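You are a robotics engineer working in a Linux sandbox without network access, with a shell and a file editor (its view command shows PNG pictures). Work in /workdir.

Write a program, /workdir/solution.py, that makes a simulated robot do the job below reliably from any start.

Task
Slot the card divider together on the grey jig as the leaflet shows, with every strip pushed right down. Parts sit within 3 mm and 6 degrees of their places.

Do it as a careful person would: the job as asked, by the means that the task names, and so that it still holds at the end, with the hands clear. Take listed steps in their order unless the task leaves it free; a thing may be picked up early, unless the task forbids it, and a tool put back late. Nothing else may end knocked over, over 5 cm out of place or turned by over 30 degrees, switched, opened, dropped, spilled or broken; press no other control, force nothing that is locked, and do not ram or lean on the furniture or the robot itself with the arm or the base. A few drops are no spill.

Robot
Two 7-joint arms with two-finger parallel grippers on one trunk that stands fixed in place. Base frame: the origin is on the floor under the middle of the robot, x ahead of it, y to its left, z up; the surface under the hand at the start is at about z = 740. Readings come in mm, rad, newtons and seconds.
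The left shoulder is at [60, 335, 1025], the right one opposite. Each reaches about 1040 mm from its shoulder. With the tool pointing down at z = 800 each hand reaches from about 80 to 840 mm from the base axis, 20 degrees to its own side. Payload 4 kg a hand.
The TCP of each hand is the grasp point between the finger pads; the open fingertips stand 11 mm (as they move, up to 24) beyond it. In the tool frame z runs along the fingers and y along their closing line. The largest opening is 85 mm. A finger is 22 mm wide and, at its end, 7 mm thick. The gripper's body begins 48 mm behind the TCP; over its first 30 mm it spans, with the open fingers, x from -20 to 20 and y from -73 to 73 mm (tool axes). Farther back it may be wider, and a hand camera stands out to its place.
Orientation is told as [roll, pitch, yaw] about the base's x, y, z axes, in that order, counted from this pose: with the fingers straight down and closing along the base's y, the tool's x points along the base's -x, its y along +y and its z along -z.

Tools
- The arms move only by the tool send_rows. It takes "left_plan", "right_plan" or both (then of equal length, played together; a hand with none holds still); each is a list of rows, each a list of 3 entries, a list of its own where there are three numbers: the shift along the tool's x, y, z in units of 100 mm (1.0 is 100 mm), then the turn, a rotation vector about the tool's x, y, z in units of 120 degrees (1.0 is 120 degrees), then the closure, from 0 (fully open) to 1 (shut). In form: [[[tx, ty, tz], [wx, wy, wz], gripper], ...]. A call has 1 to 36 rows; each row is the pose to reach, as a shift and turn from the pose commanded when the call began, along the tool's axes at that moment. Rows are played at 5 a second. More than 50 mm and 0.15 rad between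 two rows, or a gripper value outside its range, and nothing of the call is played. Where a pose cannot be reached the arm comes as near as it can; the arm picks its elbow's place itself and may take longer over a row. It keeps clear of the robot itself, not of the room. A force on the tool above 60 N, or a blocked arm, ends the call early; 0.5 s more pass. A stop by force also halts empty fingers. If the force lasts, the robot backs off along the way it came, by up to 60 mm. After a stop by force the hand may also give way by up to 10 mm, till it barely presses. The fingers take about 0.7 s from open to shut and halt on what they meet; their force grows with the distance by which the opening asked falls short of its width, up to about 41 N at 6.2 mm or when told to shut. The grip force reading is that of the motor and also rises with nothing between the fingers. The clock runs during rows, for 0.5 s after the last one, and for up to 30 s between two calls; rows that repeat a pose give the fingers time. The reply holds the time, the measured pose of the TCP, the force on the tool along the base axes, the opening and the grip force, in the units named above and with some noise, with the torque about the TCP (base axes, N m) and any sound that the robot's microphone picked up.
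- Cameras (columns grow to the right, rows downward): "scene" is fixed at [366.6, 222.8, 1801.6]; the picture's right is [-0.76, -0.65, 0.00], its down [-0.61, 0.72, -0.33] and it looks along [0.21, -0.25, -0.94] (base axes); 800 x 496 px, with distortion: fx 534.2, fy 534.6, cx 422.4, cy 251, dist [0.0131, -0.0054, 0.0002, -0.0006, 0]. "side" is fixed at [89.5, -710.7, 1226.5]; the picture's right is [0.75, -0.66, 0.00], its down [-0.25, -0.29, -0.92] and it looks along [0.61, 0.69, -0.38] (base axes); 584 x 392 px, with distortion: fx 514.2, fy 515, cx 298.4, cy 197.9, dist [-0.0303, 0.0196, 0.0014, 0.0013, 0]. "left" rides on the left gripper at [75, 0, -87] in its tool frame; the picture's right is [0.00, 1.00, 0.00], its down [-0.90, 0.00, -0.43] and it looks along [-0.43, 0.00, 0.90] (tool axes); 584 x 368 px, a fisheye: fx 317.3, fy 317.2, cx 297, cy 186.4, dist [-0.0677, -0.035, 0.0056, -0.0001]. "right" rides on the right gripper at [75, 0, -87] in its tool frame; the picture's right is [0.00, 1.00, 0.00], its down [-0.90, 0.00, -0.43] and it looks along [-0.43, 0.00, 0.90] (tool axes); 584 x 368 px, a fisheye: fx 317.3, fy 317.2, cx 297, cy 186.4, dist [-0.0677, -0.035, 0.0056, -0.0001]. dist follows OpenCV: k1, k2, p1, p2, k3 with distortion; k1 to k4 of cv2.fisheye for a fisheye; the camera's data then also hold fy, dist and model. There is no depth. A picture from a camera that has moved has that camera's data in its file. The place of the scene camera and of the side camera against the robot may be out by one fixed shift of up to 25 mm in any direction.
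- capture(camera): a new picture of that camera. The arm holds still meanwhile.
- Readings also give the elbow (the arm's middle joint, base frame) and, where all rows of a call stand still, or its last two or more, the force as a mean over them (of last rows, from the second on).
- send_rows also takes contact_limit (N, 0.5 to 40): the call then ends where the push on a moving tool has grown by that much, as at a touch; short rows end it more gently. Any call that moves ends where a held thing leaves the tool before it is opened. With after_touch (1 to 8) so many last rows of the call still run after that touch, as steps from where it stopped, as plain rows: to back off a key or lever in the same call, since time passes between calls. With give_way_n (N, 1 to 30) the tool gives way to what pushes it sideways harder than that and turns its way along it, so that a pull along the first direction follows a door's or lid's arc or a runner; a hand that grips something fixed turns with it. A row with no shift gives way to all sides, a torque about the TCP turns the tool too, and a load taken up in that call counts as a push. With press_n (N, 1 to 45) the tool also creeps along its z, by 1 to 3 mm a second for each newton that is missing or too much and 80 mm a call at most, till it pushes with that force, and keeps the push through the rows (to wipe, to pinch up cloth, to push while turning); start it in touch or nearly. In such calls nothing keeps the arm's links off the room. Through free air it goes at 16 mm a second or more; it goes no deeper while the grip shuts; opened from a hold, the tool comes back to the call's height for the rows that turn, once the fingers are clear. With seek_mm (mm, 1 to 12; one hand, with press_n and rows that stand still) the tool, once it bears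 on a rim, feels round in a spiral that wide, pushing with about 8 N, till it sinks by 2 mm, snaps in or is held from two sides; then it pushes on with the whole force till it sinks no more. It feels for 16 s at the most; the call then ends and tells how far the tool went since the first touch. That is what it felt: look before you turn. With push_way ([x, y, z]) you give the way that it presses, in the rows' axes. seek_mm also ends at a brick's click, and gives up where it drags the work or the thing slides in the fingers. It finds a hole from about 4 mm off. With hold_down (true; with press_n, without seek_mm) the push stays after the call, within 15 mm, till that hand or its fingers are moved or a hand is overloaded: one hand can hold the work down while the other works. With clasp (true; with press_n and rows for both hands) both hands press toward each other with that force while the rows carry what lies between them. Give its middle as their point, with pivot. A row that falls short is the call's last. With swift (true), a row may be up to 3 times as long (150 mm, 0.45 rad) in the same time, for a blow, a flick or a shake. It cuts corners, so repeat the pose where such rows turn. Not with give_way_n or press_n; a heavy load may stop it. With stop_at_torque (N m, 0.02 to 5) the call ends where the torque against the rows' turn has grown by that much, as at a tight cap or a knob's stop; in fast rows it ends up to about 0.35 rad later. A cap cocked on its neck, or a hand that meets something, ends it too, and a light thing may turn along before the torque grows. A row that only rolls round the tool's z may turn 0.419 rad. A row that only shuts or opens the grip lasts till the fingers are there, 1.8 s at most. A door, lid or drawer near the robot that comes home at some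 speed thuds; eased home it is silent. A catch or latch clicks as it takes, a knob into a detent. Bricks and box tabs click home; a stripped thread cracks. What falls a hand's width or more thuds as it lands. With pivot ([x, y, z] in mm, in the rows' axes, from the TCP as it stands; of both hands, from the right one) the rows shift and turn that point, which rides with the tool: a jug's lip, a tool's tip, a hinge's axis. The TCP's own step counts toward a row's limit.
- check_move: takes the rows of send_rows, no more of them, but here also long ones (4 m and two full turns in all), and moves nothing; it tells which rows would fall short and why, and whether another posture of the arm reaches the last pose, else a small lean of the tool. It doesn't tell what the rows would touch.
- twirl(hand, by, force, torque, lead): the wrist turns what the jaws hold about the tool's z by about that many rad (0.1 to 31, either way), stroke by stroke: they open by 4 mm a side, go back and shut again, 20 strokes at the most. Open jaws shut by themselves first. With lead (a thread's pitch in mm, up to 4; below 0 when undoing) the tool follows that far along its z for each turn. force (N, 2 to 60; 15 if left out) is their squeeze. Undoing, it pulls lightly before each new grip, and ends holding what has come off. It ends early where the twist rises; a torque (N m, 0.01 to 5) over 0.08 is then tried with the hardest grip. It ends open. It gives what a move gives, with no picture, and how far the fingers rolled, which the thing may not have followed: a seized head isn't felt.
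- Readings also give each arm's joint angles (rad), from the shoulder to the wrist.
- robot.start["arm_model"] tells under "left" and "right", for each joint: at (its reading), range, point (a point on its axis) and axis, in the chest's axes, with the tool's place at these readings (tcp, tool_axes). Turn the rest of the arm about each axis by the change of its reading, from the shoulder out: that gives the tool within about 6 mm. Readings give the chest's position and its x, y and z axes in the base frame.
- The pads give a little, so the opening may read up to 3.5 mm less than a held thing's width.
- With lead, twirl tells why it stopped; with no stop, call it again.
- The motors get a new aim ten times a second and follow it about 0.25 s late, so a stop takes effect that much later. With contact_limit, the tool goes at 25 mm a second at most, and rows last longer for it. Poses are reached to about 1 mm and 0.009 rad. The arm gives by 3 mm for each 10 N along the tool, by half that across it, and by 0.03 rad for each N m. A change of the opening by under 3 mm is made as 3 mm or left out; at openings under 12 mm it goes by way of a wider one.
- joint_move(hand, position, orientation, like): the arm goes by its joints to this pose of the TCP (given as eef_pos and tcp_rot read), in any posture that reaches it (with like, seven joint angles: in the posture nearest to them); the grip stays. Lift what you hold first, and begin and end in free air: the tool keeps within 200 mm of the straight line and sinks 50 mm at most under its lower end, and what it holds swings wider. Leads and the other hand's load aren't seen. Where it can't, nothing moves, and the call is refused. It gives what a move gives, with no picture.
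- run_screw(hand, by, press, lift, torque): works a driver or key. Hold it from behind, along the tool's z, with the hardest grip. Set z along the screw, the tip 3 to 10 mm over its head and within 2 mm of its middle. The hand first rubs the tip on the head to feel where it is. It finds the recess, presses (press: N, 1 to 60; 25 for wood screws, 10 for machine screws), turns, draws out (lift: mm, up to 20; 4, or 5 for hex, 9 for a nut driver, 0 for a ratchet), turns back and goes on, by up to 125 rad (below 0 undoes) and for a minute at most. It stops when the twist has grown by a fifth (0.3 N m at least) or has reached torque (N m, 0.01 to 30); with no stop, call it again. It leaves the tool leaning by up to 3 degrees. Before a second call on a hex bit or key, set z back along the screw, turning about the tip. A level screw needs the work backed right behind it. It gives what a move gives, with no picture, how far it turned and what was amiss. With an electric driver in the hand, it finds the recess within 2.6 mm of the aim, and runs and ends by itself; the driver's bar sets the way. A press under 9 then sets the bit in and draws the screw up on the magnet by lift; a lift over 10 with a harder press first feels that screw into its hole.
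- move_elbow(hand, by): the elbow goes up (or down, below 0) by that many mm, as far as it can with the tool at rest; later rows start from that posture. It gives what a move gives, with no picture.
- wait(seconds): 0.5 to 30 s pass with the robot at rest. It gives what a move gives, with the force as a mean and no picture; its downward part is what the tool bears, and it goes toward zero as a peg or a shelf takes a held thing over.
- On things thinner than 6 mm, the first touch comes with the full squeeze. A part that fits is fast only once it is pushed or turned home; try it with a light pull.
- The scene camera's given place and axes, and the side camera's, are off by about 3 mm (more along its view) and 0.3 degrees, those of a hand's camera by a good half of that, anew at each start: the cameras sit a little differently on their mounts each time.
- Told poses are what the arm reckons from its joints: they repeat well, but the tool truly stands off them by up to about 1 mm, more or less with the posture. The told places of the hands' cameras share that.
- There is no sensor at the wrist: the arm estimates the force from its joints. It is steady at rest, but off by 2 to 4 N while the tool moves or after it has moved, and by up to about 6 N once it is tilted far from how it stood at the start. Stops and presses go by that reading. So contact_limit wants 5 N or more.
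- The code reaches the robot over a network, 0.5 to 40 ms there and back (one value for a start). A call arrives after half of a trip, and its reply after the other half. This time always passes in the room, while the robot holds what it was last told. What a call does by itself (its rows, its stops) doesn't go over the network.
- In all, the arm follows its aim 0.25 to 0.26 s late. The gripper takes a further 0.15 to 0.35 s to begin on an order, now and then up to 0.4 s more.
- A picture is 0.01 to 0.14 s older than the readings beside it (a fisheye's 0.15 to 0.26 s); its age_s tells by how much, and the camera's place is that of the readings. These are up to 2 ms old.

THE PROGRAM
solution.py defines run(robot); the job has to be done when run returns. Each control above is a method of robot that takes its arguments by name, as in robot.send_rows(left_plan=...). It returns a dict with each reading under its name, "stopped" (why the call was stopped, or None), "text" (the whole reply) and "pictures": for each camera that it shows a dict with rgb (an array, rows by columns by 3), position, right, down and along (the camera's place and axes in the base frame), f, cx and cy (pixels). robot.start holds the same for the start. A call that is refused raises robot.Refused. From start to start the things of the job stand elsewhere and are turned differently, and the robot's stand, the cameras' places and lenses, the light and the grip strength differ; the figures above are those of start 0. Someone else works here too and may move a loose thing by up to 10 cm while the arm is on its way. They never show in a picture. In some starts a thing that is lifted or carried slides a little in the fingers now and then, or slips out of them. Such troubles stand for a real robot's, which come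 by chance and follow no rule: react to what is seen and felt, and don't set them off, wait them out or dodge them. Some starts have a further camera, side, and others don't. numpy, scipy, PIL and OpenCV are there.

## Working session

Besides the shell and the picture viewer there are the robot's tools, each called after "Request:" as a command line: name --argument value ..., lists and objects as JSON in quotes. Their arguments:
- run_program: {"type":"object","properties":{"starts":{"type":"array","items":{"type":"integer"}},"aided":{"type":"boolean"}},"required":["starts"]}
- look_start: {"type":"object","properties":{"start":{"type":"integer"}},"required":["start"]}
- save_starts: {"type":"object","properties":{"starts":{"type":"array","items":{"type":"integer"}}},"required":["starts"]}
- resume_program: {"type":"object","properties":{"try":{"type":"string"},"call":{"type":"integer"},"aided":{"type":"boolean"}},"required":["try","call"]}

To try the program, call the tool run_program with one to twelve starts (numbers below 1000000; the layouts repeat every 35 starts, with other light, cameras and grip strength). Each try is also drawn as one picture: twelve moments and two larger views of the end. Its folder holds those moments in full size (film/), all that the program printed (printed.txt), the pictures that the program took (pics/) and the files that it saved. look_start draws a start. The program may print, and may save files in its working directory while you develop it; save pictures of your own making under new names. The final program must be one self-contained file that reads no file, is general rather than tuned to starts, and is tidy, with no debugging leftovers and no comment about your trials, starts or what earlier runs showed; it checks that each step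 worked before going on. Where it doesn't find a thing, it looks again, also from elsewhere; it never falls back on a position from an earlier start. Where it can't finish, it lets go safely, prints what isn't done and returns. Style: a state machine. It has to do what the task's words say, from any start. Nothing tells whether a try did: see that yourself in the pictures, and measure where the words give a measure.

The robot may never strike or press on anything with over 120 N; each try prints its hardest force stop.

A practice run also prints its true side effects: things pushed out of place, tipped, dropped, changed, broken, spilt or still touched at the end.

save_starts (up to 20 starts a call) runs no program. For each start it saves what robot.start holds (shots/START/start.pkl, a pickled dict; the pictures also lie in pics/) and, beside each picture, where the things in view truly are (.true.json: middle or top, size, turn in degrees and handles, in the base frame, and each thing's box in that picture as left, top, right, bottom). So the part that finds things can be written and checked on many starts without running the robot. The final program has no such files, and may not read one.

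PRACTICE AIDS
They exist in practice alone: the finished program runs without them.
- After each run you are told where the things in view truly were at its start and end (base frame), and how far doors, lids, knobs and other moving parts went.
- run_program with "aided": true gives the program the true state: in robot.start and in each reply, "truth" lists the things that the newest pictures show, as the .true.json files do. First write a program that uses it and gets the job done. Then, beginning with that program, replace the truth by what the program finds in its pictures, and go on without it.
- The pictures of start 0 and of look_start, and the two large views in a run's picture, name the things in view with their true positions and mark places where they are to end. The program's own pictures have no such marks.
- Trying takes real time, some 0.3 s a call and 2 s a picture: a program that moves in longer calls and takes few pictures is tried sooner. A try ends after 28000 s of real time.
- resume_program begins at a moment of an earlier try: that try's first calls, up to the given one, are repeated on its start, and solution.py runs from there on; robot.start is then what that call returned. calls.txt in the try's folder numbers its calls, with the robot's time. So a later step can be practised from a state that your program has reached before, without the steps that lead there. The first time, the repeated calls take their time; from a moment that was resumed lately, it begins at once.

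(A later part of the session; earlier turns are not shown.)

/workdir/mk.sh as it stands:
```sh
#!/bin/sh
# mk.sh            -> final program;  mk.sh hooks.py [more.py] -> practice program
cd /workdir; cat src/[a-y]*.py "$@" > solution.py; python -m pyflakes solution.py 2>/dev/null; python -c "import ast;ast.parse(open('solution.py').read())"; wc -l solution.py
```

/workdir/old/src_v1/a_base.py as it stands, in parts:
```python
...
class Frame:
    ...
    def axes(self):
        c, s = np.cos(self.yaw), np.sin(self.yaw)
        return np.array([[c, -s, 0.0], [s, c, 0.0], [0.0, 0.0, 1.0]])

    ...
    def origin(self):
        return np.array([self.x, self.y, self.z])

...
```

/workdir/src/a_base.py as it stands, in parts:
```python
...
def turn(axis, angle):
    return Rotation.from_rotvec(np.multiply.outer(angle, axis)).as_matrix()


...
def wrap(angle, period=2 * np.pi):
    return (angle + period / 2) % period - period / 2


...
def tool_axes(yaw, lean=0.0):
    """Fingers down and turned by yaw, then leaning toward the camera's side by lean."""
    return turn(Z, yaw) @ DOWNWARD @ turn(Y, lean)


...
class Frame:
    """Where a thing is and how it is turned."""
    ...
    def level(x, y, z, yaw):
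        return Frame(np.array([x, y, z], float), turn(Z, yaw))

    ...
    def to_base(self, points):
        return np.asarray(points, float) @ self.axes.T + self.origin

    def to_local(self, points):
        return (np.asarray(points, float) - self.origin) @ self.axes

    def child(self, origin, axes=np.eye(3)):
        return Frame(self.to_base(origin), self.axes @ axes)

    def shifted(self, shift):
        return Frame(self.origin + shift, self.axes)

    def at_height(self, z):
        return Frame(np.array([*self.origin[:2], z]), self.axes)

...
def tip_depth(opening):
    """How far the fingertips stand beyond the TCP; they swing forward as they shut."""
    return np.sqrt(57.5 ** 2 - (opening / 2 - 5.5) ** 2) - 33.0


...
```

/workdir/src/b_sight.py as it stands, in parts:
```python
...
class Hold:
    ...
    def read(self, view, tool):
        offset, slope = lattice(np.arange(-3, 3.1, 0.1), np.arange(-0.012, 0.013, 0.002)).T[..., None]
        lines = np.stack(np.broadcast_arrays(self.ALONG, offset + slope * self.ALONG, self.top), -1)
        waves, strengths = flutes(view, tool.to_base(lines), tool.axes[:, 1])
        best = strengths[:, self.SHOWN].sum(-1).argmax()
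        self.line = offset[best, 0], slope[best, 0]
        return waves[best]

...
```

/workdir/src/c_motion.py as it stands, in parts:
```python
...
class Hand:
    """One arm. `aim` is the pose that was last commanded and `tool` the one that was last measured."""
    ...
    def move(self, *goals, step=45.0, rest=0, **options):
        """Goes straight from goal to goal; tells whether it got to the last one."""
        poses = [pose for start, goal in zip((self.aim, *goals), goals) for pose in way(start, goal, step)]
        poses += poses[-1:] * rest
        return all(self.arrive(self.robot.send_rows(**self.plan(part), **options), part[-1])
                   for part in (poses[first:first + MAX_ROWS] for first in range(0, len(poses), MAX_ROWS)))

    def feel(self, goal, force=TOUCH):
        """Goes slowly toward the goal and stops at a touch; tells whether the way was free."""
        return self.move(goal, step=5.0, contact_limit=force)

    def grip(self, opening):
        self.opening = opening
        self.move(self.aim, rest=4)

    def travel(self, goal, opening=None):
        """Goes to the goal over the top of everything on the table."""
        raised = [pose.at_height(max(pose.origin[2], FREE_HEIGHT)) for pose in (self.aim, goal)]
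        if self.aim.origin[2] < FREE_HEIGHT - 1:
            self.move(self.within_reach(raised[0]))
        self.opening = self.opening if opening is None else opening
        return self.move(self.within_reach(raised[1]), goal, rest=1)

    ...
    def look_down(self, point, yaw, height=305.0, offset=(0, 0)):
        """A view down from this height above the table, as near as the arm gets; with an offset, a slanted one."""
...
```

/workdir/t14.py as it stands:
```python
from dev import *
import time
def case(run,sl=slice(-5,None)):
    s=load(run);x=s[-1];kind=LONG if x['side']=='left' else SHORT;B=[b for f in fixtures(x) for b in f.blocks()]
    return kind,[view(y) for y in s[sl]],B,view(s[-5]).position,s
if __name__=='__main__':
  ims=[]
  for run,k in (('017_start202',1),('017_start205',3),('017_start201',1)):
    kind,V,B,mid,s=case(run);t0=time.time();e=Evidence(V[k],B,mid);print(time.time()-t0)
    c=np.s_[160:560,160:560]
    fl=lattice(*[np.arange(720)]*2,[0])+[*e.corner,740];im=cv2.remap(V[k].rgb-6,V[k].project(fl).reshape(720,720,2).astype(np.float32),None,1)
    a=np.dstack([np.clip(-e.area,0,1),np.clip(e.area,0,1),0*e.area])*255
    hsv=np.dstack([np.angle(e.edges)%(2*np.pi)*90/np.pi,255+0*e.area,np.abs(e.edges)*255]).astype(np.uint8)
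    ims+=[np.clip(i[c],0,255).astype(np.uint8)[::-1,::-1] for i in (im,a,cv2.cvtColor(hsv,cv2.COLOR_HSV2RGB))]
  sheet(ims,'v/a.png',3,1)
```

View /workdir/v/a.png

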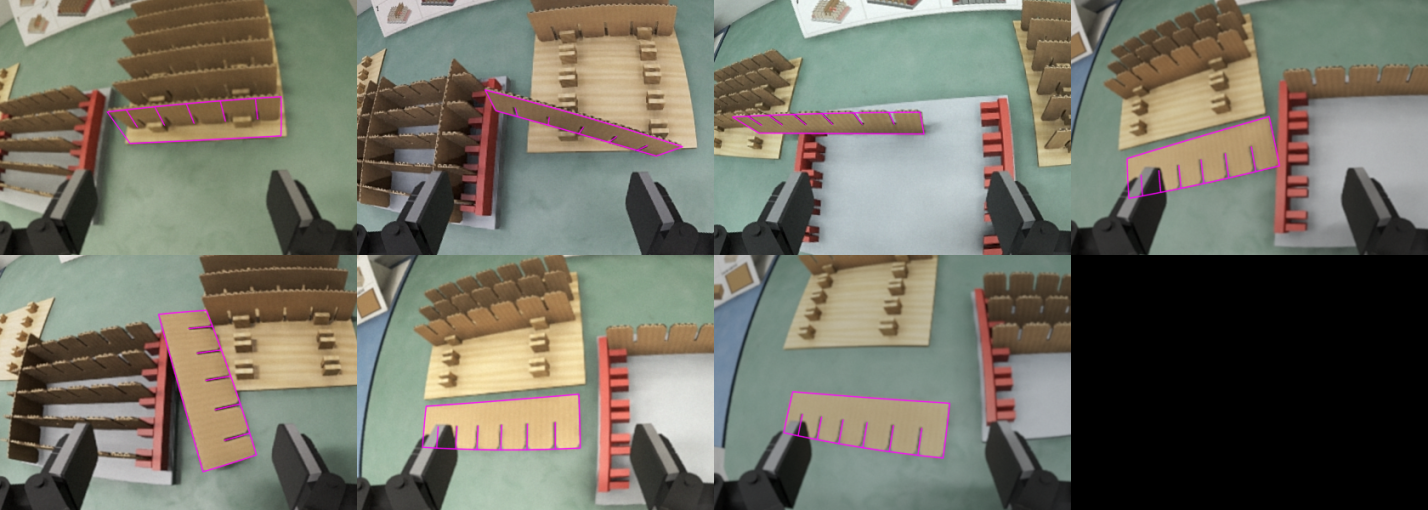

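```bash
cd /workdir
tail -1 runs/017_start208/calls.txt
cat > x2.py <<'E'


def run(robot):
    np.set_printoptions(precision=1,suppress=True,linewidth=200)
    h=Hand(robot,'left')
    def T(name='long divider strip'):
        ts=[t for t in robot.capture(camera='scene')['truth']+robot.capture(camera='left')['truth'] if name==t['name'] and ('stand' in name or t['centre'][0]<560 and t['centre'][1]>150)];t=ts[0];print(name,t['centre'],t['yaw']+90,t['tilt'],t['foot_top_z']);return Frame.level(*t['centre'][:2],740,np.radians(t['yaw']+90))
    def F(): r=robot.wait(seconds=0.5);print('   F',r['left_contact_force'],h.tool.origin,h.width)
    S=T();stand=T('long strip stand')
    loc=Frame(np.array([10,0,3+tip_depth(80)]),tool_axes(np.pi))
    h.travel((S@loc).shifted(15*Z),80);F();print(h.feel((S@loc).shifted(-6*Z),6));F()
    loc=loc.at_height(h.tool.origin[2]-740-2.5);h.move(S@loc,rest=2);F()
    for G in (S.shifted(np.array([-30,40,0])),S.shifted(np.array([-30,40,0])).child(0*X,turn(Z,0.8)),S.shifted(np.array([-30,40,0])),stand.child([-100-35-6,0,0])):
        print('goal',G.origin,np.degrees(G.yaw),h.move(G@loc,step=10));F();T()
    h.move(h.aim.shifted(30*Z));S=T()
    # pivot up
    hinge=stand.child([-100,0,0]);op=50
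    def pose(alpha,beta,push,under):
        ax=hinge.axes@turn(Y,-beta)@tool_axes(np.pi/2)
        edge=hinge.to_base([-70*np.cos(alpha)-3*np.sin(alpha)*0+push,0,70*np.sin(alpha)])
        side=np.sign(ax[:,1]@hinge.axes[:,0])
        return Frame(edge-ax@[0,-side*op/2,tip_depth(op)-under],ax)
    b0=0.12
    p=pose(0,b0,-14,0).shifted(0.9*Z)
    h.travel(p.shifted(15*Z),op);print('touch',h.feel(p.shifted(-6*Z),6),h.tool.origin-p.origin);F()
    dz=h.tool.origin[2]-p.origin[2]+0.9+0.6;print('dz',dz)
    h.move(pose(0,b0,-14,0).shifted(dz*Z),pose(0,b0,3,0).shifted(dz*Z),step=5);F();T();T('long strip stand')
    for a,b,push in ((10,12,5),(20,20,7),(30,28,9),(40,35,11),(50,40,13)):
        h.move(pose(np.radians(a),np.radians(b),push,0).shifted(dz*Z),step=4);F();T()
    h.move(h.aim.child(12*Z),step=4);T();h.grip(0);F();h.move(h.aim.shifted(40*Z),step=10);F();T();T('long strip stand')
E
./mk.sh x2.py
```

```text
176 358.4 s capture
1025 solution.py
```

Request:
resume_program --try "017_start208" --call 176 --aided true

```text
start 208: the program ran to its end; ended at 409 s after 70 calls; force stops 0; side effects: none; picture: runs/018_start208/film.png
truly, at the start (base frame, mm): divider jig middle [628.0, 16.0, 763.0], turned -90.0 degrees; long divider strip middle [557.0, 360.0, 781.0], turned -96.0 degrees; long divider strip middle [595.0, 356.0, 781.0], turned -96.0 degrees; long divider strip middle [633.0, 352.0, 781.0], turned -96.0 degrees; long divider strip middle [671.0, 348.0, 781.0], turned -96.0 degrees; long divider strip middle [708.0, 344.0, 781.0], turned -96.0 degrees; short divider strip middle [533.0, -275.0, 781.0], turned -90.0 degrees; short divider strip middle [571.0, -275.0, 781.0], turned -90.0 degrees; short divider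 strip middle [609.0, -275.0, 781.0], turned -90.0 degrees; short divider strip middle [647.0, -275.0, 781.0], turned -90.0 degrees; short divider strip middle [685.0, -275.0, 781.0], turned -90.0 degrees; short divider strip middle [723.0, -275.0, 781.0], turned -90.0 degrees; short strip stand middle [628.0, -275.0, 755.0], turned -90.0 degrees; long strip stand middle [633.0, 352.0, 755.0], turned -96.0 degrees
truly, at the end (base frame, mm): divider jig middle [491.0, 16.0, 763.0], turned -90.0 degrees; long divider strip middle [567.0, 17.0, 795.0], turned -90.0 degrees; long divider strip middle [529.0, 17.0, 795.0], turned -90.0 degrees; long divider strip middle [491.0, 16.0, 795.0], turned -90.0 degrees; long divider strip middle [482.0, 356.0, 741.0], turned -97.0 degrees; long divider strip middle [709.0, 344.0, 781.0], turned -96.0 degrees; short divider strip middle [533.0, -275.0, 781.0], turned -90.0 degrees; short divider strip middle [571.0, -275.0, 781.0], turned -90.0 degrees; short divider strip middle [609.0, -275.0, 781.0], turned -90.0 degrees; short divider strip middle [647.0, -275.0, 781.0], turned -90.0 degrees; short divider strip middle [685.0, -275.0, 781.0], turned -90.0 degrees; short divider strip middle [723.0, -275.0, 781.0], turned -90.0 degrees; long strip stand middle [633.0, 352.0, 755.0], turned -96.0 degrees; short strip stand middle [628.0, -275.0, 755.0], turned -90.0 degrees
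long divider strip [415.0, 332.0, 741.0] -6.0 90 [740.0, 743.0]
long strip stand [633.0, 352.0, 755.0] -6.0 0 [740.0, 770.0]
   F [-0.5, -0.3, 2.5] [424.1 331.5 770.3] 80.4
False
   F [0.9, -1.1, 2.6] [425.1 330.5 755.8] 80.4
   F [-0.2, -0.7, 8.6] [424.5 331.3 755.3] 80.8
goal [385. 372. 740.] -6.000000000000001 True
   F [3.7, -4.9, 9.0] [395.  370.1 755.6] 80.8
long divider strip [389.0, 363.0, 741.0] -6.0 90 [740.0, 743.0]
goal [385. 372. 740.] 39.83662361046586 True
   F [1.7, -3.1, 10.8] [392.8 378.4 755.3] 81.2
long divider strip [389.0, 363.0, 741.0] -3.0 90 [740.0, 743.0]
goal [385. 372. 740.] -6.000000000000001 True
   F [1.7, 0.7, 8.9] [394.9 371.2 755.4] 80.8
long divider strip [387.0, 362.0, 741.0] -7.0 90 [740.0, 743.0]
goal [492.8 366.7 740. ] -6.000000000000001 True
   F [-2.3, -1.9, 10.1] [501.7 366.3 756.5] 78.0
long divider strip [480.0, 357.0, 741.0] -7.0 90 [740.0, 743.0]
long divider strip [480.0, 357.0, 741.0] -7.0 90 [740.0, 743.0]
touch False [-0.5  1.3  2.1]
   F [-0.3, -2.9, 3.2] [471.7 370.2 766.9] 50.0
dz 3.566365416805411
   F [-3.1, -1.3, 3.8] [489.  366.6 767.3] 50.0
long divider strip [482.0, 356.0, 741.0] -7.0 90 [740.0, 743.0]
long strip stand [633.0, 352.0, 755.0] -6.0 0 [740.0, 770.0]
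   F [-0.6, -1.1, 3.1] [489.8 366.1 781.4] 50.0
long divider strip [482.0, 356.0, 741.0] -7.0 90 [740.0, 743.0]
   F [-1.0, -0.5, 3.3] [490.9 366.5 796.7] 50.0
long divider strip [482.0, 356.0, 741.0] -7.0 90 [740.0, 743.0]
   F [1.0, -1.4, 1.4] [494.5 366.  808.8] 50.0
long divider strip [482.0, 356.0, 741.0] -7.0 90 [740.0, 743.0]
   F [-0.2, -0.1, 2.4] [499.  365.3 820.1] 50.0
long divider strip [482.0, 356.0, 741.0] -7.0 90 [740.0, 743.0]
   F [0.8, 0.1, 2.1] [506.3 365.2 829.6] 50.0
long divider strip [482.0, 356.0, 741.0] -7.0 90 [740.0, 743.0]
long divider strip [482.0, 356.0, 741.0] -7.0 90 [740.0, 743.0]
   F [-0.1, -1.2, 3.3] [514.3 364.  820. ] 0.0
   F [-0.3, -0.8, 1.9] [514.6 363.9 860.6] 0.0
long divider strip [482.0, 356.0, 741.0] -7.0 90 [740.0, 743.0]
long strip stand [633.0, 352.0, 755.0] -6.0 0 [740.0, 770.0]
```

```bash
cd /workdir; python - <<'E'
s=open('x2.py').read()
a=s.index("    loc=Frame(np.array([10");b=s.index("    # pivot up")
s=s[:a]+'''    def land(pose,op,depth):
        h.travel(pose.shifted(12*Z),op);print('touch',h.feel(pose.shifted(-6*Z),6),h.tool.origin-pose.origin);return h.tool.origin[2]-pose.origin[2]-depth
    for d,dx in((1.0,-20),(-1.0,70)):
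        op=77;end=np.pi/2 if d<0 else 1.5*np.pi
        loc=Frame(np.array([0,0,tip_depth(op)]),tool_axes(end+(1.0 if d<0 else -1.0)*0))
        loc=loc.shifted(land(S@loc,op,0.3)*Z)
        G=S.child(0*X,turn(Z,d)) if d<0 else S.child(0*X,turn(Z,-0.0))
        if d>0: loc=Frame(loc.origin,tool_axes(1.5*np.pi));G=S.child(-20*X,turn(Z,-1.0))
        else: G=Frame(S.origin,stand.axes).child(0*X)
        print('goal',G.origin,np.degrees(G.yaw),h.move(G@loc,step=10));F();h.move(h.aim.shifted(40*Z));S=T()
    loc=Frame(np.array([10,0,3+tip_depth(0)]),tool_axes(np.pi));loc=loc.shifted(land(S@loc,0,2.5)*Z)
    G=Frame(stand.to_base([-150,0,0]),S.axes);h.move(S@loc,G@loc,step=20);F();h.move(h.aim.shifted(40*Z));print('goal',G.origin);S=T()
'''+s[b:]
s=s.replace("p=pose(0,b0,-14,0)","g=hinge.to_local(S.origin)[0]+35-12;print('gap',g);p=pose(0,b0,g,0)").replace("pose(0,b0,-14,0)","pose(0,b0,g,0)").replace("+0.9+0.6","+0.9-0.2")
open('x2.py','w').write(s)
E
./mk.sh x2.py
```

```text
1031 solution.py
```

Request:
resume_program --try "017_start208" --call 176 --aided true

```text
start 208: the program ran to its end; ended at 430 s after 70 calls; force stops 0; side effects: none; picture: runs/019_start208/film.png
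truly, at the start (base frame, mm): divider jig middle [628.0, 16.0, 763.0], turned -90.0 degrees; long divider strip middle [557.0, 360.0, 781.0], turned -96.0 degrees; long divider strip middle [595.0, 356.0, 781.0], turned -96.0 degrees; long divider strip middle [633.0, 352.0, 781.0], turned -96.0 degrees; long divider strip middle [671.0, 348.0, 781.0], turned -96.0 degrees; long divider strip middle [708.0, 344.0, 781.0], turned -96.0 degrees; short divider strip middle [533.0, -275.0, 781.0], turned -90.0 degrees; short divider strip middle [571.0, -275.0, 781.0], turned -90.0 degrees; short divider strip middle [609.0, -275.0, 781.0], turned -90.0 degrees; short divider strip middle [647.0, -275.0, 781.0], turned -90.0 degrees; short divider strip middle [685.0, -275.0, 781.0], turned -90.0 degrees; short divider strip middle [723.0, -275.0, 781.0], turned -90.0 degrees; short strip stand middle [628.0, -275.0, 755.0], turned -90.0 degrees; long strip stand middle [633.0, 352.0, 755.0], turned -96.0 degrees
truly, at the end (base frame, mm): divider jig middle [491.0, 16.0, 763.0], turned -90.0 degrees; long divider strip middle [567.0, 17.0, 795.0], turned -90.0 degrees; long divider strip middle [529.0, 17.0, 795.0], turned -90.0 degrees; long divider strip middle [491.0, 16.0, 795.0], turned -90.0 degrees; long divider strip middle [501.0, 358.0, 741.0], turned 84.0 degrees; long divider strip middle [712.0, 344.0, 781.0], turned -96.0 degrees; short divider strip middle [533.0, -275.0, 781.0], turned -90.0 degrees; short divider strip middle [571.0, -275.0, 781.0], turned -90.0 degrees; short divider strip middle [609.0, -275.0, 781.0], turned -90.0 degrees; short divider strip middle [647.0, -275.0, 781.0], turned -90.0 degrees; short divider strip middle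 [685.0, -275.0, 781.0], turned -90.0 degrees; short divider strip middle [723.0, -275.0, 781.0], turned -90.0 degrees; long strip stand middle [636.0, 352.0, 755.0], turned -96.0 degrees; short strip stand middle [628.0, -275.0, 755.0], turned -90.0 degrees
long divider strip [415.0, 332.0, 741.0] -6.0 90 [740.0, 743.0]
long strip stand [633.0, 352.0, 755.0] -6.0 0 [740.0, 770.0]
touch False [-0.1  0.5  0. ]
goal [395.1 334.1 740. ] -63.295779513082316 True
   F [1.0, -2.7, 1.8] [394.9 333.8 753.9] 77.6
long divider strip [393.0, 335.0, 781.0] -45.0 90 [780.0, 783.0]
touch False [-0.3 -1.  -0.4]
goal [393. 335. 740.] -6.000000000000001 True
   F [0.7, -1.6, 5.9] [393.1 335.5 753.8] 77.6
long divider strip [393.0, 334.0, 741.0] 156.0 90 [740.0, 743.0]
touch False [-0.1  0.  -0.4]
   F [-4.6, -3.3, 10.3] [473.8 372.  766.7] 0.0
goal [483.8 367.7 740. ]
long divider strip [462.0, 360.0, 741.0] 156.0 90 [740.0, 743.0]
gap -47.899471814116
touch False [-0.2  1.1 -0.6]
   F [-1.0, -1.0, 0.8] [438.3 373.5 764.2] 49.6
dz 0.06636541680547908
   F [-2.3, -1.5, 2.5] [488.7 366.2 764.4] 49.6
long divider strip [500.0, 358.0, 742.0] 174.0 90 [740.0, 743.0]
long strip stand [635.0, 352.0, 755.0] -6.0 0 [740.0, 770.0]
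   F [0.5, -2.3, 2.8] [489.4 366.5 777.9] 49.6
long divider strip [501.0, 358.0, 741.0] 174.0 90 [740.0, 743.0]
   F [-1.0, -0.2, 0.8] [491.6 365.7 792.2] 49.6
long divider strip [501.0, 358.0, 741.0] 174.0 90 [740.0, 743.0]
   F [-1.5, -1.3, 1.2] [494.7 366.  805.7] 49.6
long divider strip [501.0, 358.0, 741.0] 174.0 90 [740.0, 743.0]
   F [0.5, -1.2, 1.3] [499.3 365.8 816.6] 49.6
long divider strip [501.0, 358.0, 741.0] 174.0 90 [740.0, 743.0]
   F [-0.8, -2.0, 2.4] [507.7 364.4 826.2] 49.6
long divider strip [501.0, 358.0, 741.0] 174.0 90 [740.0, 743.0]
long divider strip [501.0, 358.0, 741.0] 174.0 90 [740.0, 743.0]
   F [-1.7, -1.2, 2.3] [514.4 363.8 816.6] 0.0
   F [0.0, -0.9, 1.2] [514.3 363.7 857. ] 0.0
long divider strip [501.0, 358.0, 741.0] 174.0 90 [740.0, 743.0]
long strip stand [636.0, 352.0, 755.0] -6.0 0 [740.0, 770.0]
```

```bash
cd /workdir; cat > x3.py <<'E'


def run(robot):
    np.set_printoptions(precision=1,suppress=True,linewidth=200)
    h=Hand(robot,'left')
    def T(name='long divider strip',pr=True):
        ts=[t for t in robot.capture(camera='left')['truth'] if name==t['name'] and ('stand' in name or t['centre'][0]<600 and t['centre'][1]>150)] or [t for t in robot.capture(camera='scene')['truth'] if name==t['name'] and ('stand' in name or t['centre'][0]<600 and t['centre'][1]>150)];t=ts[0]
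        if pr: print('  ',t['centre'],t['tilt'],t['foot_top_z'],end='')
        return Frame.level(*t['centre'][:2],740,np.radians(wrap(t['yaw']+90,180)))
    op=50
    for b0,dep,steps in ((0.12,0.5,((2,7,6),(4,7,9),(8,7,12),(15,12,15))),(0.4,0.5,((2,23,6),(4,23,9),(8,23,12),(15,23,15))),(0.7,0.5,((2,40,6),(4,40,9),(8,40,12),(15,40,15)))):
        h.look_down([480,350],np.pi);S=T();hinge=T('long strip stand').child([-100,0,0]);print()
        def pose(alpha,beta,push):
            ax=hinge.axes@turn(Y,-beta)@tool_axes(np.pi/2)
            edge=hinge.to_base([-70*np.cos(alpha)+push,0,70*np.sin(alpha)])
            side=np.sign(ax[:,1]@hinge.axes[:,0])
            return Frame(edge-ax@[0,-side*op/2,tip_depth(op)],ax)
        g=hinge.to_local(S.origin)[0]+35-10;p=pose(0,b0,g)
        h.travel(p.shifted(18*Z),op);print('touch',h.feel(p.shifted(-6*Z),6),h.tool.origin-p.origin);dz=h.tool.origin[2]-p.origin[2]-dep
        h.move(p.shifted(dz*Z),pose(0,b0,3).shifted(dz*Z),step=5);T();print()
        for a,b,push in steps:
            g=pose(np.radians(a),np.radians(b),push).shifted(dz*Z);h.move(g,step=1.5);print(a,h.tool.origin-g.origin,end='');T();print()
        h.move(h.aim.shifted(-15*X));h.move(h.aim.shifted(30*Z))
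E
./mk.sh x3.py; tail -1 runs/019_start208/calls.txt
```

```text
1018 solution.py
246 429.7 s capture
```

Request:
resume_program --try "019_start208" --call 246 --aided true

```text
start 208: the program ran to its end; ended at 490 s after 57 calls; force stops 0; side effects: none; picture: runs/020_start208/film.png
truly, at the start (base frame, mm): divider jig middle [628.0, 16.0, 763.0], turned -90.0 degrees; long divider strip middle [557.0, 360.0, 781.0], turned -96.0 degrees; long divider strip middle [595.0, 356.0, 781.0], turned -96.0 degrees; long divider strip middle [633.0, 352.0, 781.0], turned -96.0 degrees; long divider strip middle [671.0, 348.0, 781.0], turned -96.0 degrees; long divider strip middle [708.0, 344.0, 781.0], turned -96.0 degrees; short divider strip middle [533.0, -275.0, 781.0], turned -90.0 degrees; short divider strip middle [571.0, -275.0, 781.0], turned -90.0 degrees; short divider strip middle [609.0, -275.0, 781.0], turned -90.0 degrees; short divider strip middle [647.0, -275.0, 781.0], turned -90.0 degrees; short divider strip middle [685.0, -275.0, 781.0], turned -90.0 degrees; short divider strip middle [723.0, -275.0, 781.0], turned -90.0 degrees; short strip stand middle [628.0, -275.0, 755.0], turned -90.0 degrees; long strip stand middle [633.0, 352.0, 755.0], turned -96.0 degrees
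truly, at the end (base frame, mm): divider jig middle [491.0, 16.0, 763.0], turned -90.0 degrees; long divider strip middle [567.0, 17.0, 795.0], turned -90.0 degrees; long divider strip middle [529.0, 17.0, 795.0], turned -90.0 degrees; long divider strip middle [491.0, 16.0, 795.0], turned -90.0 degrees; long divider strip middle [532.0, 355.0, 741.0], turned 84.0 degrees; long divider strip middle [743.0, 341.0, 781.0], turned -96.0 degrees; short divider strip middle [533.0, -275.0, 781.0], turned -90.0 degrees; short divider strip middle [571.0, -275.0, 781.0], turned -90.0 degrees; short divider strip middle [609.0, -275.0, 781.0], turned -90.0 degrees; short divider strip middle [647.0, -275.0, 781.0], turned -90.0 degrees; short divider strip middle [685.0, -275.0, 781.0], turned -90.0 degrees; short divider strip middle [723.0, -275.0, 781.0], turned -90.0 degrees; long strip stand middle [667.0, 349.0, 755.0], turned -96.0 degrees; short strip stand middle [628.0, -275.0, 755.0], turned -90.0 degrees
   [501.0, 358.0, 741.0] 90 [740.0, 743.0]   [636.0, 352.0, 755.0] 0 [740.0, 770.0]
touch False [0.  0.2 0.3]
   [501.0, 358.0, 742.0] 90 [740.0, 743.0]
2 [ 0.1 -0.6 -0.5]   [506.0, 357.0, 742.0] 91 [740.0, 744.0]
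4 [-0.3 -0.3 -0.1]   [509.0, 358.0, 744.0] 93 [740.0, 747.0]
8 [ 0.3 -0.7  0.5]   [512.0, 357.0, 741.0] 90 [740.0, 743.0]
15 [ 0.3 -0.1  0.5]   [512.0, 357.0, 741.0] 90 [740.0, 743.0]
   [512.0, 357.0, 741.0] 90 [740.0, 743.0]   [648.0, 351.0, 755.0] 0 [740.0, 770.0]
touch False [ 0.7 -1.1  1.8]
   [513.0, 357.0, 742.0] 90 [740.0, 743.0]
2 [-1.   0.8 -0.5]   [517.0, 356.0, 742.0] 91 [740.0, 744.0]
4 [-0.8  0.9 -0.2]   [520.0, 356.0, 743.0] 93 [740.0, 747.0]
8 [-0.5  1.3 -0.4]   [520.0, 356.0, 741.0] 90 [740.0, 743.0]
15 [-0.6  1.4 -0.2]   [520.0, 356.0, 741.0] 90 [740.0, 743.0]
   [520.0, 356.0, 741.0] 90 [740.0, 743.0]   [655.0, 350.0, 755.0] 0 [740.0, 770.0]
touch False [2.3 0.7 3.5]
   [520.0, 356.0, 741.0] 90 [740.0, 743.0]
2 [-0.5  0.  -0.5]   [522.0, 355.0, 741.0] 90 [740.0, 743.0]
4 [-0.2 -0.2 -0.6]   [527.0, 355.0, 746.0] 90 [744.0, 747.0]
8 [-0.6  0.1 -0.8]   [530.0, 355.0, 748.0] 94 [743.0, 752.0]
15 [-0.6 -0.3 -1.1]   [532.0, 355.0, 741.0] 90 [740.0, 743.0]
```

```bash
cd /workdir; ls; wc -l src/*.py; cat mk.sh
```

```text
cfg.py
collect.py
dev.py
dump.py
e.py
ex1.py
ex2.py
ex3.py
ex4.py
ex5.py
ex6.py
hooks.py
lib0.py
m1.py
m2.py
mk.sh
mont.py
old
pics
runs
shots
solution.py
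src
start0
summ.py
t1.py
t10.py
t11.py
t12.py
t13.py
t14.py
t15.py
t2.py
t3.py
t4.py
t5.py
t6.py
t7.py
t8.py
t9.py
v
vis0.py
x1.py
x2.py
x3.py
  256 src/a_base.py
  215 src/b_sight.py
  108 src/c_motion.py
  109 src/d_stray.py
  307 src/e_job.py
  995 total
#!/bin/sh
# mk.sh            -> final program;  mk.sh hooks.py [more.py] -> practice program
cd /workdir; cat src/[a-y]*.py "$@" > solution.py; python -m pyflakes solution.py 2>/dev/null; python -c "import ast;ast.parse(open('solution.py').read())"; wc -l solution.py
```

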